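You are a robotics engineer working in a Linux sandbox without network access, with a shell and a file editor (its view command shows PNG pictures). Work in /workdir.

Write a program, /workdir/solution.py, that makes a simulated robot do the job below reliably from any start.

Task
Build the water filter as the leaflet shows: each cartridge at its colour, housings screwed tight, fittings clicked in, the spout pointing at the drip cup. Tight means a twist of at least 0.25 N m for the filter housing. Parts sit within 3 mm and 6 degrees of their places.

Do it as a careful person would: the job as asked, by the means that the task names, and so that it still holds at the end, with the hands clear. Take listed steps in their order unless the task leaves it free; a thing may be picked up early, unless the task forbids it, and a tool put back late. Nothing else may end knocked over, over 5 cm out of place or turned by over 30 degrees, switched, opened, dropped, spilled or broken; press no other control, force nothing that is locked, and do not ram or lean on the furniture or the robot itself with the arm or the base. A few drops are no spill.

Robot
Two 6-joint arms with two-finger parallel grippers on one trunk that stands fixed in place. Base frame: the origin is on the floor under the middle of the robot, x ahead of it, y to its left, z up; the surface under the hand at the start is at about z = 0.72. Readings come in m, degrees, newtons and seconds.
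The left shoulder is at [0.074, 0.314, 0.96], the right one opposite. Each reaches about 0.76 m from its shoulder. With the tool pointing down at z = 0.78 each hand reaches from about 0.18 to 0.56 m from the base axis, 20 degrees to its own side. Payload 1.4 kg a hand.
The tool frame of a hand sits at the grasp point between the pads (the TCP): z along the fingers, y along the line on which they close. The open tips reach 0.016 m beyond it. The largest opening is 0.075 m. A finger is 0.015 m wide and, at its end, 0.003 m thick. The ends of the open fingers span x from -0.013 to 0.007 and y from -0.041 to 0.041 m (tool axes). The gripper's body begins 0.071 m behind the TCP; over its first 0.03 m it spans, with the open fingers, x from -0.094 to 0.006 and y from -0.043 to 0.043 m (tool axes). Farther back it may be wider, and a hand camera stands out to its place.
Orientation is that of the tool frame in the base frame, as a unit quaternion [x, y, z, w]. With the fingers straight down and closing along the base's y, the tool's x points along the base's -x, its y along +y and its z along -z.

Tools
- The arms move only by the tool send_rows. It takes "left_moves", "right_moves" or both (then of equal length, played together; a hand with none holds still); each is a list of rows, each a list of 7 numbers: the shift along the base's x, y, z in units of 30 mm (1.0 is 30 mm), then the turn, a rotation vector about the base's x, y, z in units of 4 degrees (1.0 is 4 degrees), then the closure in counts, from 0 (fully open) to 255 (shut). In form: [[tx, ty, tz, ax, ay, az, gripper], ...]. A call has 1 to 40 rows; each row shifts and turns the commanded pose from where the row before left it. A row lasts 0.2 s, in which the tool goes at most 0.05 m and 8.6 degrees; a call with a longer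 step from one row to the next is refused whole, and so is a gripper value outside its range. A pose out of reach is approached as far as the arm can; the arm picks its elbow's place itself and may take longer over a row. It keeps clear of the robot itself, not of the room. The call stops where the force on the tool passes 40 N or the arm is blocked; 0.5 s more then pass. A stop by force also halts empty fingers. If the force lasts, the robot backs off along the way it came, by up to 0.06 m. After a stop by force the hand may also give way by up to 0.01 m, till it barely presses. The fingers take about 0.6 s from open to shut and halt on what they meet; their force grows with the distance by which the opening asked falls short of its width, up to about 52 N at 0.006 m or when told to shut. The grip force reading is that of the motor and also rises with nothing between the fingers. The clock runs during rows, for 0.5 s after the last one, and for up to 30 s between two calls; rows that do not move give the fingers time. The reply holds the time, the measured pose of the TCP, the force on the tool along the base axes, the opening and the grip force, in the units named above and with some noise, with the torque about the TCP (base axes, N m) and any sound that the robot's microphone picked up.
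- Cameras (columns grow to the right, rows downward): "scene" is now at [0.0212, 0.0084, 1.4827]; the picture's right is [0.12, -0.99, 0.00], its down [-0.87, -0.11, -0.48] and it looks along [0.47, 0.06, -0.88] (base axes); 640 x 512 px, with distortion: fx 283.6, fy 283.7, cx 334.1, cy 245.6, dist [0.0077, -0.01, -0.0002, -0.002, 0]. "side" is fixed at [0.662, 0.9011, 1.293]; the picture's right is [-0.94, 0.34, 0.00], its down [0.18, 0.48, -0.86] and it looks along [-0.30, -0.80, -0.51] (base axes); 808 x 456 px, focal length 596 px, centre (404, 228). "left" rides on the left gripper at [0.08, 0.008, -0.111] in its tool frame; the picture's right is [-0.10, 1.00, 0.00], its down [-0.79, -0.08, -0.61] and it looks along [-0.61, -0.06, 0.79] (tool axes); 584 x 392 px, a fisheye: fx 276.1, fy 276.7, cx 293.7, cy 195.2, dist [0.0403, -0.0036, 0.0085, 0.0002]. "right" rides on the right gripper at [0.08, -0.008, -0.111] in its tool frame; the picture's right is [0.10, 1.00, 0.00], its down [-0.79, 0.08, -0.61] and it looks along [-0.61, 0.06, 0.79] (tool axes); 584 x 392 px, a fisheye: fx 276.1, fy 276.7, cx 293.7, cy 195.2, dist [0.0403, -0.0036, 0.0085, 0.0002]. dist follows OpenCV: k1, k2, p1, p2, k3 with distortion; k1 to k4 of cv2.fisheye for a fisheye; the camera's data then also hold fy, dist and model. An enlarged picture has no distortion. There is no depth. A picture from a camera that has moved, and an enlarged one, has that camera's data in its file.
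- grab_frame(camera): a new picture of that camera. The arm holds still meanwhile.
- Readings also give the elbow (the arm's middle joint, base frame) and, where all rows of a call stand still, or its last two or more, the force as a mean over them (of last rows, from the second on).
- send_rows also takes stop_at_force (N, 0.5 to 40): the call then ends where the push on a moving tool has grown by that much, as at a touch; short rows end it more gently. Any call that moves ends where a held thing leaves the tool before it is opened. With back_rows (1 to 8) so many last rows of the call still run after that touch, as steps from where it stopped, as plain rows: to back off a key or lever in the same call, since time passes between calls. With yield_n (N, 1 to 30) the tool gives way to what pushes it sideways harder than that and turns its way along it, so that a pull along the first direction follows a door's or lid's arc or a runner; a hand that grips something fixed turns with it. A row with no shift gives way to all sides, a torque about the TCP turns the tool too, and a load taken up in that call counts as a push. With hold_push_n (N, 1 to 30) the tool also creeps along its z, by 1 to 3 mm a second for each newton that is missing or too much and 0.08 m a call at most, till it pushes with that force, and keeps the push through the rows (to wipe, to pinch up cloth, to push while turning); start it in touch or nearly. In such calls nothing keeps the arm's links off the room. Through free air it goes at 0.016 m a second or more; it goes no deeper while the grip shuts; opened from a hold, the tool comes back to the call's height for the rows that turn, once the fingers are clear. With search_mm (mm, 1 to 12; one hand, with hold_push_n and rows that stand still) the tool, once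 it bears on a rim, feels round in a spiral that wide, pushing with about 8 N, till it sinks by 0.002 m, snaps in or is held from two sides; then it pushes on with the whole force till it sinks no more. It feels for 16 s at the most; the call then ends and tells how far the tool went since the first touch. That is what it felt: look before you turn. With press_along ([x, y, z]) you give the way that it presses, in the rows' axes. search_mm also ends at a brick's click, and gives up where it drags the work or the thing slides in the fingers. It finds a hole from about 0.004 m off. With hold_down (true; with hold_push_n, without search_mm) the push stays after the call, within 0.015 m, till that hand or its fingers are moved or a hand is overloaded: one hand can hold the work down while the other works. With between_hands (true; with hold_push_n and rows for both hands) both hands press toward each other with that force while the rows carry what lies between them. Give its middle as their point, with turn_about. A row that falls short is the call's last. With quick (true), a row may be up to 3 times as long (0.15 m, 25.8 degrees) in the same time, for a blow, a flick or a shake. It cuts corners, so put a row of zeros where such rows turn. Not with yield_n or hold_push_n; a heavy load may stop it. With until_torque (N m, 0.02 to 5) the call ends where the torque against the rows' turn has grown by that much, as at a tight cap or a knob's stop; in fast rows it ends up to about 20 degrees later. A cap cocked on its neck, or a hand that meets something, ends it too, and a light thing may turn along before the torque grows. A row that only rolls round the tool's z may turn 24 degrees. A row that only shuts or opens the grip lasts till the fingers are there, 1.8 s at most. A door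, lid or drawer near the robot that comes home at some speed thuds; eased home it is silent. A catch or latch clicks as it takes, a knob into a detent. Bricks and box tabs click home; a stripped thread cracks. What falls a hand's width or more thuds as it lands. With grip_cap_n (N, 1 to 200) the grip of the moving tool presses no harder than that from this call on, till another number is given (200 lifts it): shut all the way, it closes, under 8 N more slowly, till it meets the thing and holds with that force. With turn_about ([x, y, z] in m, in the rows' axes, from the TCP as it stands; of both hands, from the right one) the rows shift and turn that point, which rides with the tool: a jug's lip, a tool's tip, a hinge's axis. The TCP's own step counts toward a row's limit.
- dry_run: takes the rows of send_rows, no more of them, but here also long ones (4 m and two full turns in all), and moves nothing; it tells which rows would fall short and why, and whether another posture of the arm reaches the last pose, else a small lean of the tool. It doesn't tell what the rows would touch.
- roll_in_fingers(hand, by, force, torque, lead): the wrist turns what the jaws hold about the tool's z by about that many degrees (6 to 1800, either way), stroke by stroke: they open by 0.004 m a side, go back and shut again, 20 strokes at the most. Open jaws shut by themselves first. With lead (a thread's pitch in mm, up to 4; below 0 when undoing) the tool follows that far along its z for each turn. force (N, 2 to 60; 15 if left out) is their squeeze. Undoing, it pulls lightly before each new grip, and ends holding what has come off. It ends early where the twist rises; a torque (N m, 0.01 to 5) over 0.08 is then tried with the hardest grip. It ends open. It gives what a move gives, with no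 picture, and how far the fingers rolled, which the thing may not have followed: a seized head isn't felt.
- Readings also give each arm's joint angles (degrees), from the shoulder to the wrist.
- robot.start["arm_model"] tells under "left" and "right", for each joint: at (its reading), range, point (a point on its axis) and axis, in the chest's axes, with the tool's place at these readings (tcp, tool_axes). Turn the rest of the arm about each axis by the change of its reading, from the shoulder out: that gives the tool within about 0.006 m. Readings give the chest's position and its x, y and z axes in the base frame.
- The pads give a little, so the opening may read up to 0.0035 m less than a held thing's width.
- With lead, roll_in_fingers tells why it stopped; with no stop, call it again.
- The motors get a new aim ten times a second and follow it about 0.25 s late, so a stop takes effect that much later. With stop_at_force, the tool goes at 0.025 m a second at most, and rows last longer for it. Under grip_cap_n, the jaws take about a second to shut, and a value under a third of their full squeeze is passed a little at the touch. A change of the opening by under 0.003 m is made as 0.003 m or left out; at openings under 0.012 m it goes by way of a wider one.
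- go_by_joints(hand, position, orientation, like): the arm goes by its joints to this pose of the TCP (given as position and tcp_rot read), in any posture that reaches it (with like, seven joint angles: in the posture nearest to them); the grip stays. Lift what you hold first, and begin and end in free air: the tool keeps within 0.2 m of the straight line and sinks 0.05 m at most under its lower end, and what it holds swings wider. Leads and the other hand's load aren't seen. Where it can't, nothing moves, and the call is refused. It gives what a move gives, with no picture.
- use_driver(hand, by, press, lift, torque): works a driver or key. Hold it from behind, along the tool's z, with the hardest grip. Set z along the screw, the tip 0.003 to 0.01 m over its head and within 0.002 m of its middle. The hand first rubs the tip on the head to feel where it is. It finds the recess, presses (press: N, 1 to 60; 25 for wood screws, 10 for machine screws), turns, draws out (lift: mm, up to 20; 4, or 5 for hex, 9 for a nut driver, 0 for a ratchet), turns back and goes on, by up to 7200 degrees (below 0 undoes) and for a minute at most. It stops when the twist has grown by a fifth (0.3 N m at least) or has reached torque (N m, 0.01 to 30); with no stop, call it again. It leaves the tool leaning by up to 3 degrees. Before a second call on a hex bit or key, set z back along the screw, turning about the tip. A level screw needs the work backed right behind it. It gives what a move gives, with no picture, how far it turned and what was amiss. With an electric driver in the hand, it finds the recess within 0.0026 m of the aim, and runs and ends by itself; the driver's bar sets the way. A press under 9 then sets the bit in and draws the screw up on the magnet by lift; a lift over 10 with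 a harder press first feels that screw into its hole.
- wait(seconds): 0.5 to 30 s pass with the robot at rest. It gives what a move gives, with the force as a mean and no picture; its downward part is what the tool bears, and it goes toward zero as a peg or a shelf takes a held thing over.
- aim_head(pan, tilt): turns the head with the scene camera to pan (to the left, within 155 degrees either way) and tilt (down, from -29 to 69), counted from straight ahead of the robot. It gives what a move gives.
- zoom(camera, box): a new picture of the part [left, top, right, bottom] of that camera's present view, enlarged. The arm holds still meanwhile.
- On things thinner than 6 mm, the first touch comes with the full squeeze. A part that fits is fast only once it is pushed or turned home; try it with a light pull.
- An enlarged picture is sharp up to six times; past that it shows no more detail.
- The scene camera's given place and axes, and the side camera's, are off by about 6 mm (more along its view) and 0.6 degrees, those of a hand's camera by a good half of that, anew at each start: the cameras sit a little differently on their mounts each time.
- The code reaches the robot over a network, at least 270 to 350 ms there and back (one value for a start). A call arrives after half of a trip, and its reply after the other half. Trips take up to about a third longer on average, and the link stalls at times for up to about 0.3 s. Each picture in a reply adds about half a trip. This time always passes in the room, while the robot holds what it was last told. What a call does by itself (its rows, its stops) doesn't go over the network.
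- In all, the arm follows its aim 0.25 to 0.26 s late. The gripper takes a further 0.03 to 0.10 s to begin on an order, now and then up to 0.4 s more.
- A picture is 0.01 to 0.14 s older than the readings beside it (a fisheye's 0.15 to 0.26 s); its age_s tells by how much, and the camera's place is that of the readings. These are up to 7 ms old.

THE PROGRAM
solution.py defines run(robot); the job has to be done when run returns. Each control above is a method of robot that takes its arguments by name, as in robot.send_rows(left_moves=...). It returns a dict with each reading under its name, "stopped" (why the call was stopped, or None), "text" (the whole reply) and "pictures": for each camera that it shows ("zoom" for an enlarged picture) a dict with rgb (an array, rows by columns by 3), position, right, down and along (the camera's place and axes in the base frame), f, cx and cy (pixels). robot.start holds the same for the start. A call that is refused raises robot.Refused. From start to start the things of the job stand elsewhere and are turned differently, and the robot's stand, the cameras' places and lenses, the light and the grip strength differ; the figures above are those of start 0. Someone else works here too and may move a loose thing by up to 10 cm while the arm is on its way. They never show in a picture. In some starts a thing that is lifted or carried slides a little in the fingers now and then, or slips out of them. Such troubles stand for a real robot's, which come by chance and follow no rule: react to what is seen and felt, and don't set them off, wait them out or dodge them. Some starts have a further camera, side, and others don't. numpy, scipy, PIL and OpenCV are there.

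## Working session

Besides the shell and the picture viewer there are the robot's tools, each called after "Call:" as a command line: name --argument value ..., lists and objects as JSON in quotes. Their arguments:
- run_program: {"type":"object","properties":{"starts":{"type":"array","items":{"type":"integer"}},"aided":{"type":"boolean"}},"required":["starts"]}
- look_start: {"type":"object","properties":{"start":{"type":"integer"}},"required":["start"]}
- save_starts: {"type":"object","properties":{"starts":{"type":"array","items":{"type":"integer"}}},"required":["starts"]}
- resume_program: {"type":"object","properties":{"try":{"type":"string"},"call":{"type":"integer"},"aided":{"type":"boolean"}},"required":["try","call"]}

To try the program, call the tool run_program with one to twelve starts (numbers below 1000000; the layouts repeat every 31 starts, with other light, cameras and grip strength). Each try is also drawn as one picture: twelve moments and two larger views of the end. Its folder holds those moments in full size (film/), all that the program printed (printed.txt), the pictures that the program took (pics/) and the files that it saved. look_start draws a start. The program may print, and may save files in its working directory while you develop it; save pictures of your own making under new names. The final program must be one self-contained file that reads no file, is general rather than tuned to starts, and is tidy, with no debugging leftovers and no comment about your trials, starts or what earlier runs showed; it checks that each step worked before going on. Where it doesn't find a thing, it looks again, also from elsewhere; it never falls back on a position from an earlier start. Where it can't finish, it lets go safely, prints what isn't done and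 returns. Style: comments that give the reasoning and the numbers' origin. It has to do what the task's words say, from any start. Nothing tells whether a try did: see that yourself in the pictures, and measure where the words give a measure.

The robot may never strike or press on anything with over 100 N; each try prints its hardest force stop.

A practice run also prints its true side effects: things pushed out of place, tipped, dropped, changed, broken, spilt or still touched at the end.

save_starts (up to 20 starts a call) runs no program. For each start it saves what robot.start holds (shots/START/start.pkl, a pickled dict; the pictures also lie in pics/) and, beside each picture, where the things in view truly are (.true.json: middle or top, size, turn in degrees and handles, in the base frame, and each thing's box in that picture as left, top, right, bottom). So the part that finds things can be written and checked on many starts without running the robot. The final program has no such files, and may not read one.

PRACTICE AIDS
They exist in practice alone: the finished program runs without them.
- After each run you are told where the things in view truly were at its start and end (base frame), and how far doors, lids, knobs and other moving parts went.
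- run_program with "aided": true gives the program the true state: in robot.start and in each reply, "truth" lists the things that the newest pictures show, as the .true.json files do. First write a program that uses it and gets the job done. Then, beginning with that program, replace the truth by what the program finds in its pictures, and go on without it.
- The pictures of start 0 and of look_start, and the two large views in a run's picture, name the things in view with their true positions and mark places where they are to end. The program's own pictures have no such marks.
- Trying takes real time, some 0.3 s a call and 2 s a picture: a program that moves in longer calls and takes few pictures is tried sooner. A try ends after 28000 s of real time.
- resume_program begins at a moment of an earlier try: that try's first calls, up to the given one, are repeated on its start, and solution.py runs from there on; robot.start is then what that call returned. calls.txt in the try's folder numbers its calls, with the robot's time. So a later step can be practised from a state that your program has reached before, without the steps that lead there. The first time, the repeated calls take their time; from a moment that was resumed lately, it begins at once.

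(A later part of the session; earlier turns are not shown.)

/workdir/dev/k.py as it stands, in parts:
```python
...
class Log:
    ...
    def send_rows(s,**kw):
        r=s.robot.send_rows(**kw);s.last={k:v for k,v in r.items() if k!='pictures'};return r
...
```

```bash
cd /workdir && cat src/e_arm.py dev/x1.py dev/hooks.py dev/build.py dev/util.py dev/sheet.py dev/lay.py
```

```text
from b_kin import *
from c_fit import *

# ----------------------------------------------------------------------------------------------
# One arm: its calibration, its camera and its motion
# ----------------------------------------------------------------------------------------------
OPEN = 0.075
# How far a joint's aim must lead it before it moves; the shoulder's grows with the weight on it.
DEAD_BAND = np.array([0.22, 0.45, 0.55, 0.55, 0.5, 0.45]) * DEG
DEAD_BAND_PER_NM = np.array([0, 0.05, 0.02, 0, 0, 0]) * DEG
# What the readings miss, with the size to expect: joint offsets, sag per N m, gear play, the place
# of the arm's foot, and the place of the camera on the wrist.
OFFSET, SAG, PLAY, FOOT, WRIST = (slice(6 * k, 6 * k + 6) for k in range(5))
ERROR_MEAN = np.r_[np.zeros(6), [0, .05, .03, .25, .3, .05], [.2, .05, .03, .04, .09, .05], np.zeros(12)] * DEG
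ERROR_SIZE = np.r_[np.array([1, .7, 1, 2, 2, 2, .01, .04, .15, .25, .3, .2] + [.04] * 6) * DEG,
                   [4 * MM] * 3, [.7 * DEG] * 3, [4 * MM] * 3, [.5 * DEG, .5 * DEG, 1.5 * DEG]]


def camera_pose(picture):
    axes = np.array([picture["right"], picture["down"], picture["along"]]).T
    return pose(Rotation.from_matrix(axes).as_matrix(), picture["position"])


def about(point, origin):
    """Matrix that restates a nudge about `origin` as a nudge about `point`."""
    M = np.eye(6)
    M[:3, 3:] = -skew(point - origin)
    return M


class Arm:
    """Poses are true ones in the room unless they are called nominal; q are the motors' angles."""

    def __init__(self, robot, hand):
        self.robot, self.hand = robot, hand
        start = robot.start
        model = start["arm_model"][hand]
        tool = pose(Rotation.from_matrix(np.array(model["tool_axes"]).T).as_matrix(),
                    np.add(model["tcp"], start["chest position"]))
        self.lens = {k: start["pictures"][hand][k] for k in ("f", "fy", "cx", "cy", "dist")}
        self.frame = np.array(start["pictures"][hand]["rgb"].shape[1::-1])
        self.nominal_mount = inv(tool) @ camera_pose(start["pictures"][hand])
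        self.fingers = np.eye(4)        # the true TCP from the one that the camera's mount implies
        self.error, self.error_cov = ERROR_MEAN.copy(), np.diag(ERROR_SIZE ** 2)
        self.aim = backward(hand, tool)
        self.closure = 0.0
        self.side = np.zeros(6)         # the side of its play that each gear rests on
        self.q = self.aim
        self.heard = ""
        self.read(start)

    # ---- what the readings say

    def read(self, reply):
        """Takes in a reply. The joint readings are coarse, so the tool's pose refines them."""
        hand, s = self.hand, SIDE[self.hand]
        a = reply[hand + "_joint angles"]
        q = np.array([-s * a[0], a[1], a[3] - 90, a[4], s * (a[5] - 90), -s * a[6]]) * DEG
        T = pose(Rotation.from_quat(reply[hand + "_tcp_rot"]).as_matrix(), reply[hand + "_position"])
        weights = 1 / np.r_[[0.1 * MM] * 3, [0.06 * DEG] * 3, [0.04 * DEG] * 6]
        rows = np.vstack([jacobian(hand, q, T[:3, 3]), np.eye(6)]) * weights[:, None]
        q += np.linalg.lstsq(rows, np.r_[difference(T, forward(hand, q)), np.zeros(6)] * weights)[0]
        self.side = np.clip(self.side - (q - self.q) / (0.25 * DEG), -1, 1)
        self.q = q
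        self.force = np.array(reply[hand + "_force"])
        self.torque = np.array(reply[hand + "_ft_torque"])
        self.opening = reply[hand + "_opening"]
        self.squeeze = reply[hand + "_finger_force"]

    def slack(self, q, side):
        """How far each link stands from its motor."""
        e = self.error
        return e[OFFSET] + e[SAG] * weight_torques(self.hand, q) + e[PLAY] * side

    @property
    def foot(self):
        there = pose(None, waist(self.hand))
        return nudged(there, self.error[FOOT]) @ inv(there)

    @property
    def wrist(self):
        return nudged(np.eye(4), self.error[WRIST])

    @property
    def mount(self):
        """The camera in the frame of the true TCP."""
        return inv(self.fingers) @ self.nominal_mount

    def tcp_at(self, q, side=0):
        return self.foot @ forward(self.hand, q + self.slack(q, side)) @ self.wrist @ self.fingers

    @property
    def tcp(self):
        return self.tcp_at(self.q, self.side)

    def links_for(self, T):
        return backward(self.hand, inv(self.foot) @ T @ inv(self.wrist @ self.fingers))

    def joints_for(self, T):
        """Motor angles for a stack of poses, good to a few tenths of a degree."""
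        return self.links_for(T) - self.slack(np.array([0, 20, 0, 50, 0, 0]) * DEG, 0)

    def exact_joints_for(self, T, side=0):
        links = self.links_for(T)
        return links - self.slack(links - self.error[OFFSET], side)

    def error_jacobian(self, q, side, point):
        """Nudge about a point that each error gives to what the hand sees."""
        links = q + self.slack(q, side)
        J = jacobian(self.hand, links, apply(inv(self.foot), point))
        T = self.foot @ forward(self.hand, links)
        return np.hstack([J, J * weight_torques(self.hand, q), J * side, about(point, waist(self.hand)),
                          about(point, T[:3, 3]) @ np.kron(np.eye(2), T[:3, :3])])

    def doubt(self, point):
        """Covariance of where this hand's camera sees a thing at a point."""
        J = self.error_jacobian(self.q, self.side, point)
        M = about(point, self.tcp[:3, 3])
        return J @ self.error_cov @ J.T + M @ spread(0.5 * MM, 0.15 * DEG) @ M.T

    # ---- the camera

    def window(self, points):
        """The box of the fisheye picture whose enlargement covers the points."""
        c = apply(inv(self.tcp @ self.mount), points)
        xy = np.clip(c[:, :2] / np.maximum(c[:, 2:], 0.02), -1.7, 1.7)
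        low, high = xy.min(0), xy.max(0)
        middle, half = (low + high) / 2, max((high - low).max() / 2, 0.18)
        lens = self.lens
        K = np.array([[lens["f"], 0, lens["cx"]], [0, lens["fy"], lens["cy"]], [0, 0, 1]])
        dist = np.array(lens["dist"], float)
        # The enlargement is the square round the undistorted box, so a flat box sets it. One that
        # is held back by the picture's edge is widened until the square takes everything in.
        for _ in range(12):
            ends = cv2.fisheye.distortPoints(np.array([[middle - [half, 0], middle + [half, 0]]]), K, dist)[0]
            left, right = np.clip(ends[:, 0], [0, 40], [self.frame[0] - 40, self.frame[0]])
            row = np.clip(ends[:, 1].mean(), 10, self.frame[1] - 10)
            got = cv2.fisheye.undistortPoints(np.array([[[left, row], [right, row]]]), K, dist)[0]
            if got[:, 1].mean() - (got[1, 0] - got[0, 0]) / 2 < low[1] + 0.02:
                break
            half *= 1.1
        return [float(v) for v in (left, row - 10, right, row + 10)]

    def shoot(self, points):
        """An enlarged picture that takes in the points."""
        picture = self.robot.zoom(camera=self.hand, box=self.window(points))["pictures"]["zoom"]
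        q = backward(self.hand, camera_pose(picture) @ inv(self.nominal_mount))
        view = View(picture, self.tcp_at(q, self.side) @ self.mount)
        view.q, view.side = q, self.side
        return view

    # ---- motion

    def send(self, aims, **options):
        """Sends the motors through a list of aims. Returns why it stopped early, if it did."""
        for first in range(0, len(aims), 40):
            part = np.array([self.aim] + list(aims[first:first + 40]))
            T = forward(self.hand, part)
            rows = [[*(difference(b, a) / np.repeat([30 * MM, 4 * DEG], 3)).tolist(), self.closure]
                    for a, b in zip(T, T[1:])]
            reply = self.robot.send_rows(**{self.hand + "_moves": rows}, **options)
            self.read(reply)
            self.aim = part[-1]
            self.heard += reply["text"]
            if reply["stopped"]:
                if "commanded pose is now the measured one" in reply["text"]:
                    self.aim = self.q
                return reply["stopped"]
        return None

    def paced(self, corners, speed):
        """Aims along a joint path that starts and ends gently, at most `speed` (m/s) fast."""
        corners = np.array([self.aim] + list(corners))
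        fine = np.concatenate([np.linspace(a, b, 12, endpoint=False) for a, b in zip(corners, corners[1:])]
                              + [corners[-1:]])
        T = forward(self.hand, fine)
        shift = np.linalg.norm(np.diff(T[:, :3, 3], axis=0), axis=1)
        turn = Rotation.from_matrix(T[1:, :3, :3] @ T[:-1, :3, :3].transpose(0, 2, 1)).magnitude()
        # A row lasts 0.2 s and may go 0.05 m and 8.6 degrees.
        rows = np.r_[0, np.cumsum(np.maximum(shift / (0.2 * speed), turn / min(7 * DEG, speed * 0.75)) + 1e-9)]
        steps = np.ones(int(np.ceil(rows[-1])) + (2 if rows[-1] > 2 else 0))
        if len(steps) > 4:
            steps[[0, 1, -2, -1]] = 0.33, 0.67, 0.67, 0.33
        marks = np.cumsum(steps) / steps.sum() * rows[-1]
        return np.stack([np.interp(marks, rows, fine[:, j]) for j in range(6)], 1)

    def dead_band(self, q):
        return DEAD_BAND + DEAD_BAND_PER_NM * np.abs(weight_torques(self.hand, q))

    def follow(self, corners, speed=0.18, **options):
        """Goes through joint angles, each aim led by the friction that its joint has to overcome."""
        aims, lead, before = [], self.aim - self.q, self.q
        for q in corners:
            way, band = q - before, self.dead_band(q)
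            wanted = np.sign(way) * band
            lead = lead + (wanted - lead) * np.clip(np.abs(way) / (0.15 * DEG), 0, 1)
            if not aims:
                aims.append(before + lead)
            aims.append(q + lead)
            before = q
        return self.send(self.paced(aims, speed), **options)

    def line(self, T, start=None):
        """Joint angles along the straight way to a pose."""
        start = self.tcp if start is None else start
        d = difference(T, start)
        n = int(max(norm(d[:3]) / 0.015, norm(d[3:]) / (5 * DEG))) + 1
        side = -np.sign(self.exact_joints_for(T) - self.q)
        return [self.exact_joints_for(nudged(start, d * k / n), side) for k in range(1, n + 1)]

    def glide(self, T, speed=0.08, **options):
        return self.follow(self.line(T), speed, **options)

    def settle(self, T, point=None, tolerance=(0.6 * MM, 0.6 * MM, 1.0 * MM), turn=1.0 * DEG, tries=8):
        """Nudges the joints until a point (tool frame) lies where pose T would put it.

        The joints stick and slip by some tenths of a degree, so each round moves only the few that
        do the most good, and the turn is allowed to stay a little off."""
        point = np.zeros(3) if point is None else point
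        scale = np.r_[tolerance, [turn] * 3]
        for attempt in range(tries + 1):
            now = self.tcp
            miss = np.r_[apply(T, point) - apply(now, point), difference(T, now)[3:]] / scale
            if np.abs(miss).max() < 1 or attempt == tries:
                return np.abs(miss).max() < 1
            J = jacobian(self.hand, self.q, apply(now, point)) / scale[:, None]
            lead, band = self.aim - self.q, self.dead_band(self.q)
            best = None
            for mask in range(1, 64):
                used = (mask >> np.arange(6)) & 1 > 0
                way = np.zeros(6)
                way[used] = np.linalg.lstsq(J[:, used], miss)[0]
                scatter = np.where(way * lead > 0, 0.1, 0.16) * DEG * used
                cost = norm(miss - J @ way) ** 2 + norm(J * scatter) ** 2 * 0.25
                if best is None or cost < best[0]:
                    best = cost, way
            way = best[1]
            push = np.maximum(np.sign(way) * lead, 0.65 * band)
            self.send([np.where(way != 0, self.q + way + np.sign(way) * push, self.q + 0.6 * lead)])

    def grip(self, width, **options):
        """Asks for an opening and waits for the fingers."""
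        self.closure = float(np.clip(255 * (1 - width / OPEN), 0, 255))
        return self.send([self.aim], **options)


def calibrate(arm, sightings, base, base_free):
    """Fits the arm's errors so that all its sightings of the base agree. Returns the base's pose,
    which is fitted along (flat on the table) if it is free."""
    flat = -np.eye(6)[:, [0, 1, 5]] * base_free
    for _ in range(4):
        total = np.diag(np.r_[ERROR_SIZE, 0.1, 0.1, 0.5] ** -2.0)
        pull = np.r_[(ERROR_MEAN - arm.error) / ERROR_SIZE ** 2, np.zeros(3)]
        for q, side, seen, cov in sightings:
            tcp = arm.tcp_at(q, side)
            miss = difference(tcp @ arm.mount @ seen, base)
            J = np.hstack([arm.error_jacobian(q, side, base[:3, 3]), flat])
            M = about(base[:3, 3], tcp[:3, 3])
            weight = np.linalg.inv(cov + M @ spread(0.4 * MM, 0.1 * DEG) @ M.T)
            total += J.T @ weight @ J
            pull -= J.T @ weight @ miss
        step = np.linalg.solve(total, pull)
        arm.error = arm.error + step[:-3]
        base = nudged(base, -flat @ step[-3:])
    arm.error_cov = np.linalg.inv(total)[:-3, :-3]
    return base
def ball(c,r): return np.array(c)+r*np.vstack([np.eye(3),-np.eye(3)])
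def run(robot):
    t=[t for t in robot.start['truth'] if 'base' in t['name']][0]
    base=pose(spin(2,t['yaw']*DEG),np.array(t['centre'])*[1,1,0]+[0,0,.72]);B=base[:3,3]+[0,0,.03]
    A={h:Arm(robot,h) for h in SIDE};log=dict(views=[],fingers=[],moves=[],settle=[],sight={})
    park={h:pose(attitude(-20*s*DEG,20*DEG),[0.25,0.24*s,1.02]) for h,s in SIDE.items()}
    for h in SIDE: A[h].follow([A[h].joints_for(park[h])])
    corners=apply(base,[[x,y,.03] for x in (-.16,.16) for y in (-.1,.1)])
    for h,s in SIDE.items():
        arm=A[h];S=[];rng=np.random.default_rng(1);cand=[]
        while len(cand)<150:
            p=np.array([rng.uniform(.2,.48),rng.uniform(-.08,.3)*s,rng.uniform(.93,1.03)])
            T=pose(attitude(heading(p-waist(h))+rng.uniform(-70,70)*DEG,rng.uniform(-15,50)*DEG,rng.uniform(-70,70)*DEG),p);q=arm.joints_for(T)
            if not (np.all(q>LOW+6*DEG) and np.all(q<HIGH-6*DEG)): continue
            C=T@arm.mount;c=apply(inv(C),B)
            if c[2]<0 or abs(c[0]/c[2])>0.6 or not -0.9<c[1]/c[2]<-0.25 or C[2,3]<.94 or norm(c)>.45: continue
            cand.append(q)
        Js=[arm.error_jacobian(q,np.zeros(6),B)/np.r_[[.6*MM]*3,[.15*DEG]*3][:,None]*ERROR_SIZE for q in cand];H=np.eye(30);chosen=[]
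        for _ in range(12):
            k=int(np.argmax([np.linalg.slogdet(H+J.T@J)[1] for J in Js]));H+=Js[k].T@Js[k];chosen.append(cand[k])
        while chosen:
            q=chosen.pop(int(np.argmin([norm(c-arm.q) for c in chosen])));q0=arm.q
            arm.follow([q]);log['moves'].append((h,q0,q,arm.q,arm.aim))
            v=arm.shoot(corners);f=fit(v,BASE,base,arm.doubt(base[:3,3])*2)
            print(h,round(f.support,2),f.count,difference(f.T,base)/U6)
            if f.support>.6: S.append((v.q,v.side,inv(v.T)@f.T,f.cov));calibrate(arm,S,base,False)
        log['sight'][h]=S
        for y,x,lean,bear in ((.32,.36,25,0),(.30,.28,-5,0),(.10,.3,20,-30)) if h=='left' else ((-.25,.36,25,0),(-.25,.28,-5,0),(-.08,.25,10,20)):
            T=pose(attitude(bear*DEG,lean*DEG),[x,y,.99 if lean>0 else .95]);arm.follow([arm.joints_for(T)])
            v=arm.shoot(apply(arm.tcp@arm.mount,[[-1,-1.45,1],[1,.4,1]]));log['views'].append(dict(pack(v),hand=h,tcp=arm.tcp))
            if lean<=20:
                v=arm.shoot(apply(arm.tcp,[[0,-.065,-.03],[0,.065,-.03],[0,0,.025]]));log['fingers'].append(dict(pack(v),hand=h,tcp=v.T@inv(arm.mount),opening=arm.opening))
        for k in range(4):
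            T=pose(attitude(-s*rng.uniform(10,40)*DEG,rng.uniform(30,50)*DEG),[rng.uniform(.35,.5),rng.uniform(0,.1)*s,.95]);arm.follow([arm.exact_joints_for(T)])
            for j in range(2):
                e=[difference(arm.tcp,T)/U6];n=0
                while n<10 and not arm.settle(T,tries=1): n+=1;e.append(difference(arm.tcp,T)/U6)
                print('settle',n+1,np.array([np.hypot(*x[:2]) for x in e]).round(1),difference(arm.tcp,T)/U6);log['settle'].append((n+1,e))
                if j==0:
                    T=shifted(T,[0,0,-.015]);q0=arm.q;q=arm.exact_joints_for(T);arm.glide(T,.04);log['moves'].append((h,q0,q,arm.q,arm.aim))
        arm.follow([arm.joints_for(park[h])])
        log[h]=arm.error
    log['base']=base;dump('log',log)
import pickle, time, os, sys
np.set_printoptions(precision=2, suppress=True, linewidth=200)
cv2.setNumThreads(1)
U6=np.repeat([MM,DEG],3)
def dump(name,obj): pickle.dump(obj,open(name+'.pkl','wb'))
def pack(view): return dict(pic=dict(rgb=view.rgb,f=view.f,cx=view.centre[0]+.5,cy=view.centre[1]+.5),T=view.T)
"""build.py [experiment.py|-] : concatenates src/*.py into solution.py; with an argument adds dev hooks"""
import sys,glob,re
parts=[]
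for f in sorted(glob.glob('/workdir/src/*.py')):
    t=re.sub(r'^from [a-z]_\w+ import \*\n','',open(f).read(),flags=re.M).strip('\n')
    parts.append(t)
for f in sys.argv[1:2]:
    parts.append(open('/workdir/dev/hooks.py').read())
    if f!='-': parts.append(open(f).read())
open('/workdir/solution.py','w').write('\n\n\n'.join(parts)+'\n')
compile(open('/workdir/solution.py').read(),'solution.py','exec')
import sys,pickle,glob,time
sys.path[:0]=['/workdir/src','/workdir/dev']
from c_fit import *
from sheet import sheet
import k as K
np.set_printoptions(precision=3,suppress=True,linewidth=200)
def campose(p): 
    R=np.array([p['right'],p['down'],p['along']]).T;u,_,v=np.linalg.svd(R);return pose(u@v,p['position'])
def draw(view,items,scale=1,crop=None):
    im=cv2.resize(view.rgb[...,::-1].copy(),None,fx=scale,fy=scale,interpolation=cv2.INTER_CUBIC)
    for it in items:
        shape,T=it[:2]
        o=Outline(view,shape,T,most=2000)
        if o.count==0: continue
        gap,clear=o.match(2)
        for u,g,c in zip(o.pixels,gap,clear):
            col=it[2] if len(it)>2 else (0,255,0) if abs(g)<1.2 and c>.25 else (255,0,255)
            cv2.circle(im,tuple((((u+.5)*scale-.5)*16).astype(int).tolist()),14,col,-1,cv2.LINE_AA,4)
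    if crop is not None:
        u=np.vstack([Outline(view,it[0],it[1]).pixels for it in items])*scale
        if len(u):
            c=(u.min(0)+u.max(0))/2;h=(u.max(0)-u.min(0)).max()/2*crop+8
            im=cv2.getRectSubPix(im,(int(2*h),int(2*h)),(float(int(c[0]))+.5,float(int(c[1]))+.5))
    return im
def bundle(make,params,obs,rounds=(8,6,4,3,2,2),fixed=(),verbose=True):
    "obs: list of [view,T,cov]; fits shape params (dict) and poses"
    names=[k for k in params if k not in fixed];params=dict(params);priors=[o[1] for o in obs]
    for reach in rounds:
        shape=make(params);alts=[make({**params,k:params[k]+0.02}) for k in names]
        H=np.eye(len(names))*0.05;g=np.zeros(len(names));sup=[]
        for o,T0 in zip(obs,priors):
            view,T,cov=o[:3];info=np.linalg.inv(cov)
            for it in range(2):
                ol=Outline(view,shape,T,most=3000);gap,clear=ol.match(reach)
                J=np.einsum('ni,nia->na',ol.normal,ol.motion);w=clear/(1+(gap/(.35*reach))**2)
                A=(J.T*w)@J+info;d=np.linalg.solve(A,(J.T*w)@gap-info@difference(T,T0))
                if it==0: T=nudged(T,d)
            eye=apply(inv(T),view.eye)
            Jp=np.stack([((view.project(apply(T,a.seen_from(eye)[0][ol.index]))-ol.pixels)*ol.normal).sum(1)/0.02 for a in alts],1)
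            Bm=(J.T*w)@Jp;H+=(Jp.T*w)@Jp-Bm.T@np.linalg.solve(A,Bm);g+=(Jp.T*w)@gap-Bm.T@d
            o[1]=nudged(T,d);sup.append(((np.abs(gap)<1.2)&(clear>.25)).mean())
        dp=np.linalg.solve(H,g)
        for k_,x in zip(names,dp): params[k_]+=float(x)
        if verbose: print(reach,np.mean(sup).round(3),np.min(sup).round(2),{k:round(v,2) for k,v in params.items()} if reach==rounds[-1] else '')
    return params
def truthpose(t,zoff=None):
    R=rot(Z*t['yaw']*DEG)@rot(X*t['tilt']*DEG);return pose(R,np.array(t['centre'])-R@[0,0,t['size'][2]/2])
import sys,cv2,numpy as np,glob
def sheet(files,out,cols=3,w=640,label=True):
    ims=[]
    for f in files:
        im=cv2.imread(f) if isinstance(f,str) else f
        im=cv2.resize(im,(w,int(round(im.shape[0]*w/im.shape[1]))),interpolation=cv2.INTER_AREA if im.shape[1]>w else cv2.INTER_CUBIC)
        if isinstance(f,str) and label: cv2.putText(im,f.split('/')[-1][:-4],(5,18),0,.55,(0,255,255),1)
        ims.append(im)
    rows=[]
    for i in range(0,len(ims),cols):
        r=ims[i:i+cols];h=max(x.shape[0] for x in r)
        r=[np.vstack([x,np.zeros((h-x.shape[0],w,3),np.uint8)]) for x in r]+[np.zeros((h,w,3),np.uint8)]*(cols-len(r))
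        rows.append(np.hstack(r))
    cv2.imwrite(out,np.vstack(rows))
if __name__=='__main__':
    run=glob.glob(f'/workdir/runs/{int(sys.argv[1]):03d}_*')[0] if sys.argv[1].isdigit() else '/workdir/runs/'+sys.argv[1]
    fs=[]
    for a in sys.argv[4:]:
        lo,hi=(a.split('-')*2)[:2] if '-' not in a else a.split('-')
        for n in range(int(lo),int(hi)+1): fs+=sorted(glob.glob(f'{run}/pics/{n:03d}_*.png'))
    sheet(fs,'/workdir/pics/s.png',int(sys.argv[2]),int(sys.argv[3]))
import json,glob
def layout(s):
    T={}
    for f in glob.glob(f'/workdir/shots/{s}/pics/*.true.json'):
        for t in json.load(open(f))['things']:
            T[(t['name'],tuple(t['centre']))]=t
    return list(T.values())
if __name__=='__main__':
    import collections,numpy as np
    A=collections.defaultdict(list)
    for s in range(31):
        L=layout(s)
        for t in L: A[t['name']].append(t['centre']+[t['yaw'],t['tilt']]+t['size'])
        b=[t for t in L if 'base' in t['name']][0]
        print(s,len(L),'base',b['centre'][:2],b['yaw'],'| H',[(t['centre'][0],t['centre'][1],int(t['yaw']) if t['tilt']>30 else 'up') for t in L if 'housing' in t['name']],'| N',[(t['centre'][0],t['centre'][1],t['yaw'],t['tilt']) for t in L if 'nipple' in t['name']])
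    np.set_printoptions(precision=3,suppress=True,linewidth=200)
    for k,v in A.items():
        v=np.array(v); print(k,len(v),v.min(0),v.max(0))
```

```bash
cd /workdir && ls runs && ls runs/009_start0 runs/009_start9 && tail -30 runs/009_start0/printed.txt && tail -5 runs/009_start0/calls.txt | cut -c1-600 && cat runs/009_start9/printed.txt
```

```text
002_start1
004_start0
005_start0
006_start0
006_start1
006_start13
007_start2
007_start3
008_start0
009_start0
009_start9
runs/009_start0:
calls.txt
film
film.png
pics
printed.txt
solution.py

runs/009_start9:
calls.txt
film
film.png
log.pkl
pics
printed.txt
solution.py
right 0.81 459 [ 0.46 -2.1  -4.21 -0.34 -0.26  0.11]
right 0.82 458 [ 5.42  0.02  2.5   0.74 -0.46 -0.15]
right 0.87 455 [ 0.91  1.42  1.16  0.25 -0.05 -0.02]
right 0.9 474 [-0.38 -0.27  0.84 -0.09  0.16 -0.04]
right 0.85 477 [ 0.43 -0.3   1.    0.02  0.08 -0.13]
right 0.88 477 [-1.34  1.07 -0.05  0.07  0.11  0.12]
right 0.89 476 [-0.54  0.63 -0.16  0.02  0.11  0.06]
right 0.0 0 [0. 0. 0. 0. 0. 0.]
right 0.88 477 [-1.04  0.11 -0.08 -0.06  0.05  0.09]
right 0.87 477 [-0.75 -0.3  -0.41 -0.07  0.08  0.05]
right 0.86 476 [ 0.93  0.53  1.04  0.12 -0.14 -0.01]
Traceback (most recent call last):
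  File "solution.py", line 787, in run
    while n<10 and not arm.settle(T,tries=1): n+=1;e.append(difference(arm.tcp,T)/U6)
                       ~~~~~~~~~~^^^^^^^^^^^
  File "solution.py", line 712, in settle
    self.send([np.where(way != 0, self.q + way + np.sign(way) * push, self.q + 0.6 * lead)])
    ~~~~~~~~~^^^^^^^^^^^^^^^^^^^^^^^^^^^^^^^^^^^^^^^^^^^^^^^^^^^^^^^^^^^^^^^^^^^^^^^^^^^^^^^
  File "solution.py", line 634, in send
    reply = self.robot.send_rows(**{self.hand + "_moves": rows}, **options)
Refused: row 1 steps farther than a row can; nothing moved
95 132.7 s zoom
96 133.8 s send_rows
97 134.2 s zoom
98 134.6 s zoom
99 135.8 s send_rows
left 0.82 424 [20.73 -0.75  5.59 -0.   -3.46  0.46]
left 0.93 431 [ -1.76 -11.81   2.36  -1.11   0.13   0.15]
left 0.91 420 [-7.21  3.82 -3.6  -0.1   0.78 -0.06]
left 0.83 421 [-0.69 -7.06  0.23 -0.49  0.14  0.15]
left 0.92 429 [-1.5   1.84 -0.59  0.39  0.35  0.1 ]
left 0.9 421 [ 0.14 -1.47  1.33 -0.19 -0.1   0.04]
left 0.86 406 [ 0.83  2.1   0.15  0.05 -0.09  0.29]
left 0.78 416 [ 0.42  1.77 -0.58  0.18 -0.07  0.04]
left 0.86 459 [-2.5   1.34 -0.84  0.14  0.26 -0.08]
left 0.69 456 [-0.28  0.38  0.79 -0.05 -0.01 -0.04]
left 0.92 418 [ 0.99  1.11 -0.09  0.09 -0.05  0.18]
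left 0.9 414 [-0.46 -1.58 -0.19 -0.31  0.11  0.07]
settle 4 [0.8 3.5 1.2 1.1] [-0.57  0.18 -0.46  0.09  0.39  0.6 ]
settle 1 [1.9] [-0.17 -0.47 -0.42  0.1   0.13 -0.21]
settle 3 [4.5 1.6 0.5] [-0.39  0.08  0.29 -0.48 -0.08 -0.23]
settle 5 [1.8 1.1 0.7 1.2 1.1] [-0.14  0.08 -0.32 -0.21  0.1  -0.01]
settle 3 [1.9 0.7 0.7] [-0.25  0.27 -0.03 -0.01  0.53 -0.14]
settle 4 [1.4 1.  0.7 0.6] [-0.36  0.45 -0.77  0.02  0.22  0.18]
settle 1 [2.4] [-0.28  0.29  0.95  0.57  0.24  0.13]
settle 2 [2.1 0.6] [ 0.15 -0.32 -0.56  0.29  0.    0.03]
right 0.82 410 [ 6.32  3.34 10.47  0.53 -2.28 -0.57]
right 0.79 411 [-2.63 -2.9  -2.67 -0.26  0.13  0.02]
right 0.73 410 [-2.11  0.09 -0.69 -0.05  0.16 -0.25]
right 0.8 420 [-1.04  0.95 -0.89  0.11  0.12 -0.21]
right 0.94 443 [ 0.41  0.87 -0.82 -0.04  0.04 -0.06]
right 0.85 450 [-3.07 -0.83  0.35 -0.21  0.48  0.05]
right 0.92 422 [ 1.88  1.67  1.68  0.22 -0.15  0.02]
right 0.95 424 [ 1.07  0.96  0.29 -0.   -0.29  0.02]
right 0.79 406 [-0.23 -0.66  0.46 -0.05 -0.15 -0.17]
right 0.81 405 [-0.48 -0.83 -0.32 -0.23 -0.01 -0.06]
right 0.86 415 [-1.69  0.3  -0.5  -0.02  0.27  0.11]
right 0.93 420 [-1.    0.33 -0.59  0.01  0.07 -0.09]
settle 3 [3.3 0.8 0.9] [-0.51 -0.54 -0.85 -0.36 -0.17  0.04]
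settle 7 [1.4 0.3 0.2 0.3 0.2 1.2 0.4] [-0.01  0.06 -0.61 -0.31 -0.37 -0.01]
settle 3 [3.7 1.3 1. ] [ 0.13 -0.6  -0.4   0.36  0.18  0.28]
settle 3 [1.1 0.9 0.8] [ 0.07  0.35  0.04  0.09 -0.28  0.11]
settle 1 [3.4] [-0.19 -0.43 -0.83  0.04  0.12  0.1 ]
settle 7 [1.5 0.3 0.3 0.1 0.2 0.1 0.2] [ 0.14 -0.06 -0.42  0.25 -0.09 -0.  ]
settle 2 [1.8 1. ] [-0.37  0.47  0.53  0.51  0.15  0.31]
settle 1 [0.9] [ 0.29  0.21 -0.87  0.18 -0.12 -0.05]
```

View /workdir/start0/pics/000_scene.png

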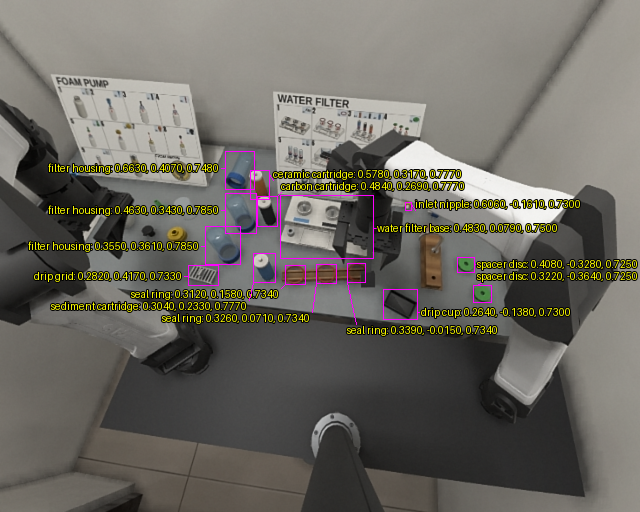

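View /workdir/runs/009_start9/film.png

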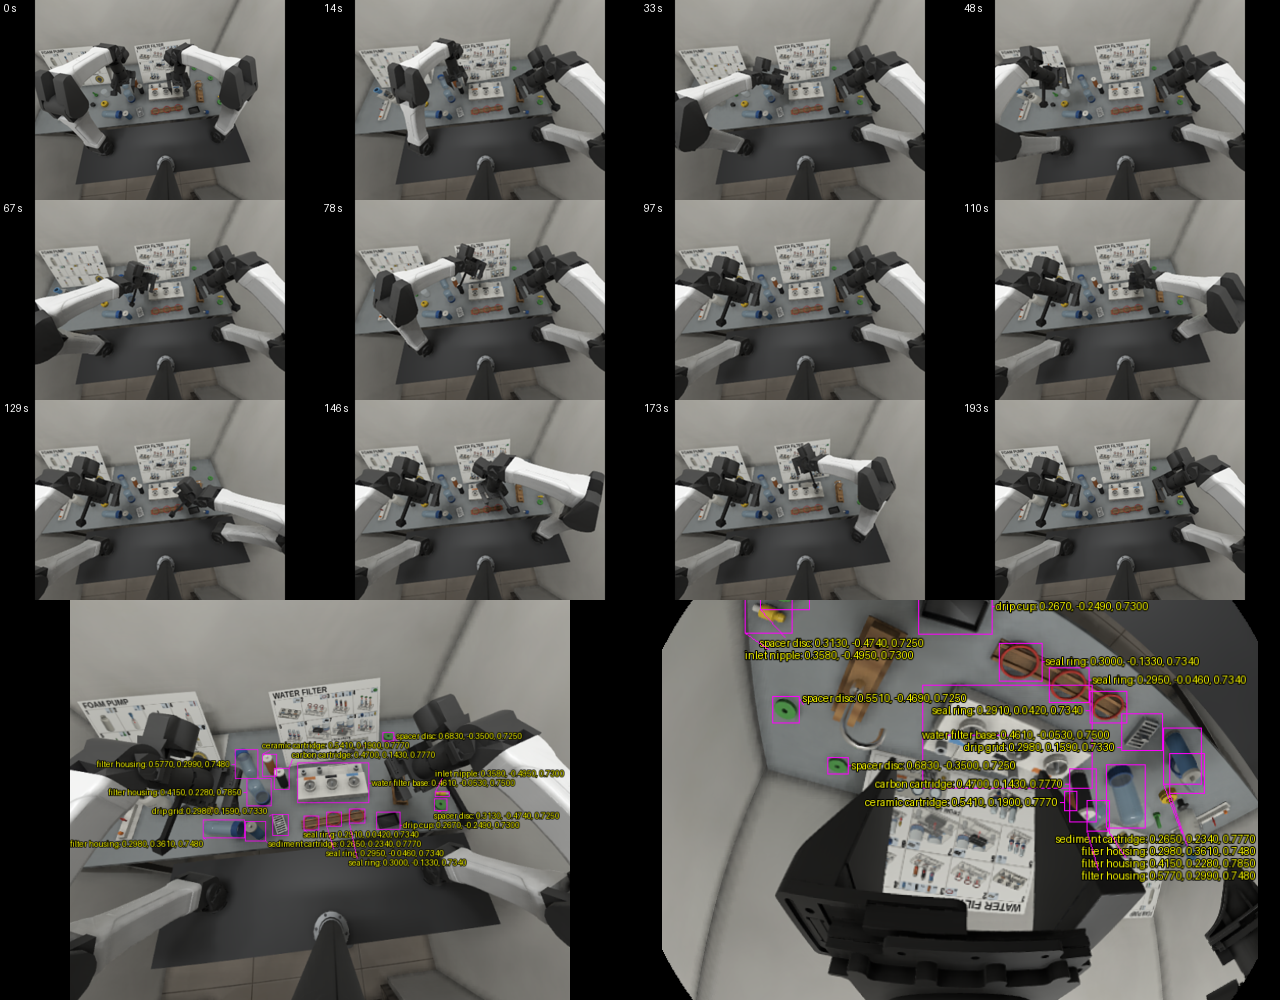

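View /workdir/runs/009_start0/film.png

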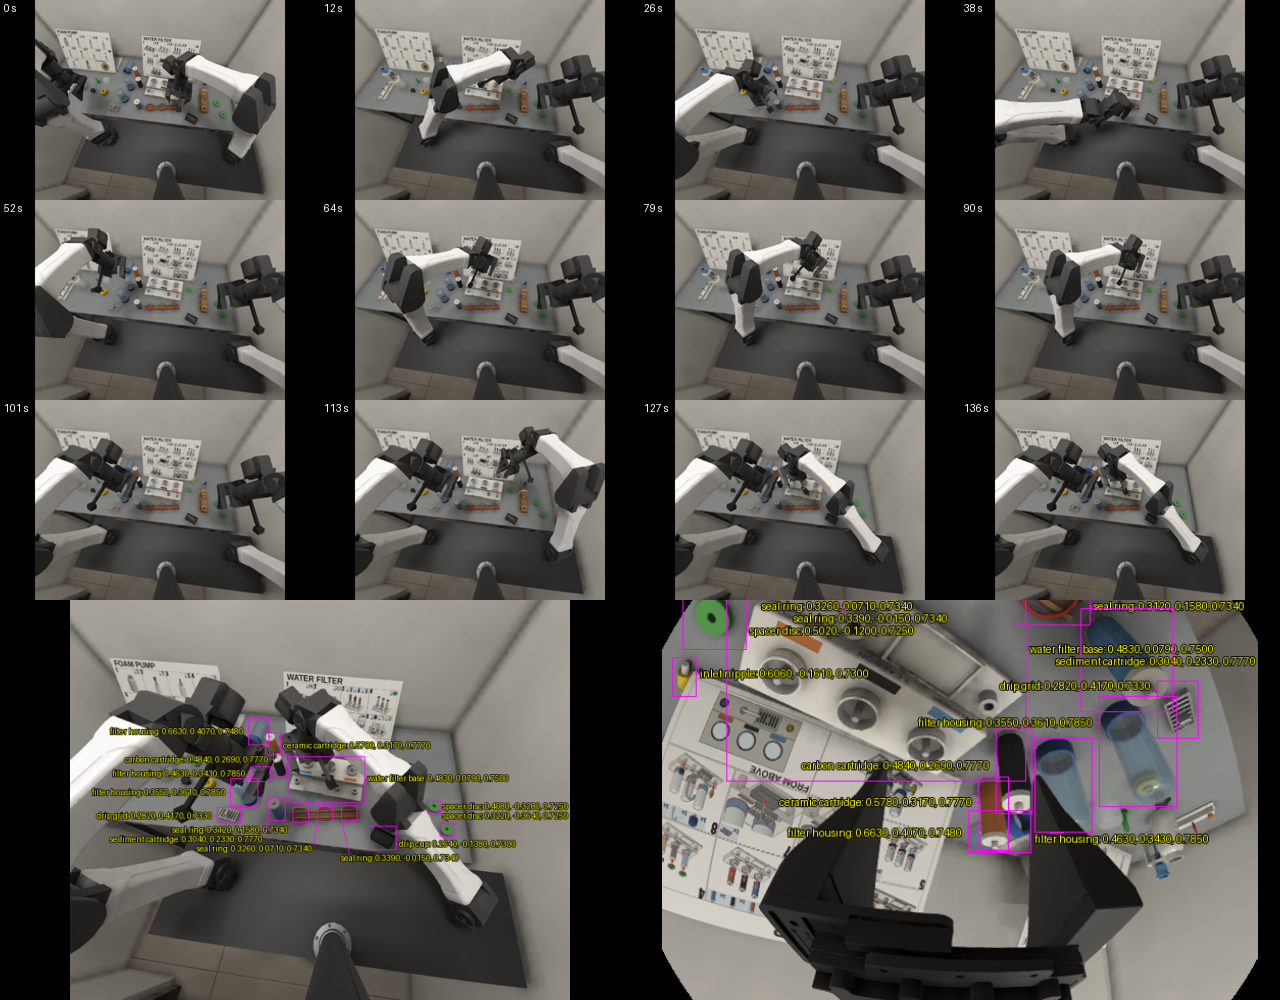

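```bash
cd /workdir && cat > solution.py <<'E'
def run(robot):
    print({k:v for k,v in robot.start.items() if k not in ('pictures','truth','arm_model','text')})
    print(robot.start['text'][:1500])
    print(list(robot.start.keys()))
    r=robot.send_rows(right_moves=[[0,0,0,0,0,0,0]]);print(r['text'])
    r=robot.send_rows(right_moves=[[0,-0.5,0,0,0,0,0]]*2);print(r['text'])
E
```

```text
(no output)
```

Call:
resume_program --try "009_start0" --call 81

```text
start 0: the program ran to its end; ended at 125 s after 2 calls; force stops 0; side effects: none; picture: runs/010_start0/film.png
truly, at the start (base frame, m): water filter base middle [0.483, 0.079, 0.75], turned -94.0 degrees; seal ring middle [0.312, 0.158, 0.734], turned -81.0 degrees; sediment cartridge middle [0.304, 0.233, 0.777], turned 176.0 degrees; spacer disc middle [0.322, -0.364, 0.725], turned -51.0 degrees; seal ring middle [0.326, 0.071, 0.734], turned -81.0 degrees; carbon cartridge middle [0.484, 0.269, 0.777], turned -87.0 degrees; spacer disc middle [0.408, -0.328, 0.725], turned 30.0 degrees; seal ring middle [0.339, -0.015, 0.734], turned -81.0 degrees; ceramic cartridge middle [0.578, 0.317, 0.777], turned 89.0 degrees; spacer disc middle [0.502, -0.12, 0.725], turned 43.0 degrees; drip cup middle [0.264, -0.138, 0.73], turned -113.0 degrees; drip grid middle [0.282, 0.417, 0.733], turned 81.0 degrees; filter housing middle [0.355, 0.361, 0.785], turned -84.0 degrees; filter housing middle [0.463, 0.343, 0.785], turned -71.0 degrees; filter housing middle [0.663, 0.407, 0.748], turned -4.0 degrees; inlet nipple middle [0.606, -0.161, 0.73], turned 82.0 degrees
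truly, at the end (base frame, m): water filter base middle [0.483, 0.079, 0.75], turned -94.0 degrees; seal ring middle [0.312, 0.158, 0.734], turned -81.0 degrees; sediment cartridge middle [0.304, 0.233, 0.777], turned 176.0 degrees; spacer disc middle [0.322, -0.364, 0.725], turned -51.0 degrees; seal ring middle [0.326, 0.071, 0.734], turned -81.0 degrees; carbon cartridge middle [0.484, 0.269, 0.777], turned -87.0 degrees; spacer disc middle [0.408, -0.328, 0.725], turned 30.0 degrees; seal ring middle [0.339, -0.015, 0.734], turned -81.0 degrees; ceramic cartridge middle [0.578, 0.317, 0.777], turned 89.0 degrees; spacer disc middle [0.502, -0.12, 0.725], turned 43.0 degrees; drip cup middle [0.264, -0.138, 0.73], turned -113.0 degrees; drip grid middle [0.282, 0.417, 0.733], turned 81.0 degrees; filter housing middle [0.355, 0.361, 0.785], turned -84.0 degrees; filter housing middle [0.463, 0.343, 0.785], turned -71.0 degrees; filter housing middle [0.663, 0.407, 0.748], turned -4.0 degrees; inlet nipple middle [0.606, -0.161, 0.73], turned 82.0 degrees
hand out of reach, approached as far as the arm can: row 1 (row 1: the arm can't take that pose from this posture; short by 0.01 m and 2.0 degrees)
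right joints allow a turn about the tool's z of: [110.0, -130.0]
chest position: [-0.0, 0.0, 0.96]
chest axes: [[1.0, 0.0, 0.0], [0.0, 1.0, 0.0], [0.0, 0.0, 1.0]]
head pan, tilt: [7.2, 61.5]
['stopped', 'text', 'time_s', 'left_position', 'left_tcp_rot', 'left_force', 'left_ft_torque', 'left_opening', 'left_finger_force', 'left_joint angles', 'left_elbow', 'right_position', 'right_tcp_rot', 'right_force', 'right_ft_torque', 'right_opening', 'right_finger_force', 'right_joint angles', 'right_elbow', 'right hand out of reach, approached as far as the arm can', "right joints allow a turn about the tool's z of", 'chest position', 'chest axes', 'head pan, tilt', 'pictures', 'arm_model']
time_s: 123.3
left_position: [0.2528, 0.2375, 1.0271]
left_tcp_rot: [0.174, 0.965, -0.055, 0.19]
left_force: [1.4, -1.6, 0.5]
left_mean force: [1.41, -1.21, 1.18]
left_ft_torque: [0.01, -0.03, 0.05]
left_opening: 0.075
left_finger_force: 0.1
left_joint angles: [15.5, -25.1, 0.0, 113.6, 69.1, 85.8, -4.2]
left_elbow: [-0.029, 0.3248, 1.1989]
right_position: [0.3959, 0.1168, 0.932]
right_tcp_rot: [-0.333, 0.925, 0.061, 0.173]
right_force: [-2.8, -2.8, 0.3]
right_mean force: [-2.79, -3.13, 0.02]
right_ft_torque: [0.06, -0.07, 0.03]
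right_opening: 0.075
right_finger_force: 0.1
right_joint angles: [51.6, 63.4, 0.0, 18.5, 77.3, 94.5, 11.2]
right_elbow: [0.2189, -0.0989, 1.0781]
right joints allow a turn about the tool's z of: [110.0, -130.0]
chest position: [-0.0, 0.0, 0.96]
chest axes: [[1.0, 0.0, 0.0], [0.0, 1.0, 0.0], [0.0, 0.0, 1.0]]
head pan, tilt: [7.2, 61.5]
time_s: 124.5
left_position: [0.2528, 0.2375, 1.0271]
left_tcp_rot: [0.174, 0.965, -0.055, 0.19]
left_force: [0.9, -2.2, 0.5]
left_ft_torque: [0.07, -0.08, 0.06]
left_opening: 0.075
left_finger_force: 0.0
left_joint angles: [15.5, -25.1, 0.0, 113.6, 69.1, 85.8, -4.2]
left_elbow: [-0.029, 0.3248, 1.1989]
right_position: [0.3928, 0.0839, 0.9142]
right_tcp_rot: [-0.328, 0.931, 0.052, 0.152]
right_force: [6.2, 7.0, 1.0]
right_ft_torque: [-0.14, 0.01, -0.04]
right_opening: 0.075
right_finger_force: 0.1
right_joint angles: [49.4, 50.5, 0.0, 46.8, 64.5, 93.5, 10.0]
right_elbow: [0.206, -0.13, 1.128]
right joints allow a turn about the tool's z of: [110.0, -130.0]
chest position: [-0.0, 0.0, 0.96]
chest axes: [[1.0, 0.0, 0.0], [0.0, 1.0, 0.0], [0.0, 0.0, 1.0]]
head pan, tilt: [7.2, 61.5]
```

```bash
cd /workdir && cat > /tmp/x.py <<'E'
def run(robot):
    print(robot.start['text'][:1500].replace('\n',' | '))
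    print([(j['range']) for j in robot.start['arm_model']['right']['joints']] if 'joints' in robot.start['arm_model']['right'] else robot.start['arm_model']['right'])
    r=robot.start
    def show(r):
        print([ (k,v) for k,v in r.items() if ('right' in k and ('pos' in k or 'angles' in k or 'reach' in k)) or k in('stopped','time_s')])
    for k in range(4): show(robot.send_rows(right_moves=[[0,-0.5,0,0,0,0,0]]*2))
    show(robot.send_rows(right_moves=[[0,0.5,0,0,0,0,0]]*14+[[0,0,0.2,0,0,0,0]]*3))
    show(robot.send_rows(right_moves=[[0,0,0,0,0,0,0]]))
    show(robot.send_rows(right_moves=[[0,-0.5,0,0,0,0,0]]*2))
    show(robot.send_rows(right_moves=[[0,-0.5,0,0,0,0,0]]*2))
    show(robot.send_rows(right_moves=[[0,-0.5,0,0,0,0,0]]*2))
    print(robot.dry_run(right_moves=[[0,0.5,0,0,0,0,0]]*14)['text'])
E
cp /tmp/x.py solution.py
```

```text
(no output)
```

Call:
resume_program --try "009_start0" --call 79

```text
start 0: the program ran to its end; ended at 133 s after 10 calls; force stops 0; side effects: none; picture: runs/011_start0/film.png
truly, at the start (base frame, m): water filter base middle [0.483, 0.079, 0.75], turned -94.0 degrees; seal ring middle [0.312, 0.158, 0.734], turned -81.0 degrees; sediment cartridge middle [0.304, 0.233, 0.777], turned 176.0 degrees; spacer disc middle [0.322, -0.364, 0.725], turned -51.0 degrees; seal ring middle [0.326, 0.071, 0.734], turned -81.0 degrees; carbon cartridge middle [0.484, 0.269, 0.777], turned -87.0 degrees; spacer disc middle [0.408, -0.328, 0.725], turned 30.0 degrees; seal ring middle [0.339, -0.015, 0.734], turned -81.0 degrees; ceramic cartridge middle [0.578, 0.317, 0.777], turned 89.0 degrees; spacer disc middle [0.502, -0.12, 0.725], turned 43.0 degrees; drip cup middle [0.264, -0.138, 0.73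], turned -113.0 degrees; drip grid middle [0.282, 0.417, 0.733], turned 81.0 degrees; filter housing middle [0.355, 0.361, 0.785], turned -84.0 degrees; filter housing middle [0.463, 0.343, 0.785], turned -71.0 degrees; filter housing middle [0.663, 0.407, 0.748], turned -4.0 degrees; inlet nipple middle [0.606, -0.161, 0.73], turned 82.0 degrees
truly, at the end (base frame, m): water filter base middle [0.483, 0.079, 0.75], turned -94.0 degrees; seal ring middle [0.312, 0.158, 0.734], turned -81.0 degrees; sediment cartridge middle [0.304, 0.233, 0.777], turned 176.0 degrees; spacer disc middle [0.322, -0.364, 0.725], turned -51.0 degrees; seal ring middle [0.326, 0.071, 0.734], turned -81.0 degrees; carbon cartridge middle [0.484, 0.269, 0.777], turned -87.0 degrees; spacer disc middle [0.408, -0.328, 0.725], turned 30.0 degrees; seal ring middle [0.339, -0.015, 0.734], turned -81.0 degrees; ceramic cartridge middle [0.578, 0.317, 0.777], turned 89.0 degrees; spacer disc middle [0.502, -0.12, 0.725], turned 43.0 degrees; drip cup middle [0.264, -0.138, 0.73], turned -113.0 degrees; drip grid middle [0.282, 0.417, 0.733], turned 81.0 degrees; filter housing middle [0.355, 0.361, 0.785], turned -84.0 degrees; filter housing middle [0.463, 0.343, 0.785], turned -71.0 degrees; filter housing middle [0.663, 0.407, 0.748], turned -4.0 degrees; inlet nipple middle [0.606, -0.161, 0.73], turned 82.0 degrees
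 0.0], [0.0, 0.0, 1.0]] | head pan, tilt: [7.2, 61.5]
{'at': [47.91, 24.39, 0.0, 81.72, 73.22, 90.18, 47.63], 'range': [[-148.0, 173.0], [-88.0, 118.0], [0.0, 0.0], [2.0, 175.0], [-88.0, 88.0], [2.0, 178.0], [-118.0, 118.0]], 'point': [[0.06, -0.3, -0.0409], [0.0734, -0.2851, 0.0], [0.0734, -0.2851, 0.0], [0.1465, -0.2042, 0.2404], [0.3154, -0.0172, 0.2301], [0.3425, 0.0127, 0.1566], [0.3164, -0.0163, 0.1208]], 'axis': [[0.0, 0.0, 1.0], [-0.7421, 0.6703, 0.0], [0.0, 0.0, 0.0], [-0.7421, 0.6703, 0.0], [-0.7421, 0.6703, 0.0], [-0.6703, -0.742, -0.0118], [0.0102, 0.0066, -0.9999]], 'slides': [False, False, False, False, False, False, False], 'tcp': [0.2737, -0.0157, -0.0106], 'tool_axes': [[-0.9999, -0.0048, -0.0102], [-0.0049, 1.0, 0.0066], [0.0102, 0.0066, -0.9999]]}
[('stopped', None), ('time_s', 121.9), ('right_position', [0.3944, 0.0867, 0.9204]), ('right_joint angles', [49.6, 49.9, 0.0, 46.7, 64.0, 93.8, 9.8])]
[('stopped', None), ('time_s', 123.1), ('right_position', [0.3936, 0.056, 0.9199]), ('right_joint angles', [47.2, 42.3, 0.0, 60.1, 58.4, 93.0, 7.5])]
[('stopped', None), ('time_s', 124.3), ('right_position', [0.3933, 0.0259, 0.9208]), ('right_joint angles', [44.6, 36.2, 0.0, 70.0, 54.5, 92.1, 5.1])]
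[('stopped', None), ('time_s', 125.6), ('right_position', [0.3931, -0.0043, 0.9222]), ('right_joint angles', [41.8, 31.1, 0.0, 77.8, 51.8, 91.1, 2.4])]
[('stopped', None), ('time_s', 128.2), ('right_position', [0.3947, 0.1181, 0.9369]), ('right_joint angles', [51.4, 63.3, 0.0, 17.6, 77.8, 93.3, 11.3]), ('right hand out of reach, approached as far as the arm can', "row 9 (row 9: the arm can't take that pose from this posture; short by 0.015 m and 0.0 degrees)")]
[('stopped', None), ('time_s', 129.2), ('right_position', [0.3947, 0.1181, 0.9369]), ('right_joint angles', [51.4, 63.3, 0.0, 17.6, 77.8, 93.3, 11.3])]
[('stopped', None), ('time_s', 130.4), ('right_position', [0.3903, 0.087, 0.9175]), ('right_joint angles', [49.7, 50.2, 0.0, 46.7, 64.5, 93.2, 10.0])]
[('stopped', None), ('time_s', 131.6), ('right_position', [0.3914, 0.0578, 0.9188]), ('right_joint angles', [47.5, 42.6, 0.0, 59.8, 58.6, 93.0, 8.0])]
[('stopped', None), ('time_s', 132.8), ('right_position', [0.3916, 0.026, 0.9201]), ('right_joint angles', [44.8, 36.3, 0.0, 70.1, 54.6, 92.2, 5.4])]
right hand would fall short: row 7, 8, 9, 10, 11, 12, 13, 14 (row 7: the arm can't take that pose from this posture; short by 0.012 m and 0.0 degrees; no clear posture reaches the last pose from here)
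```

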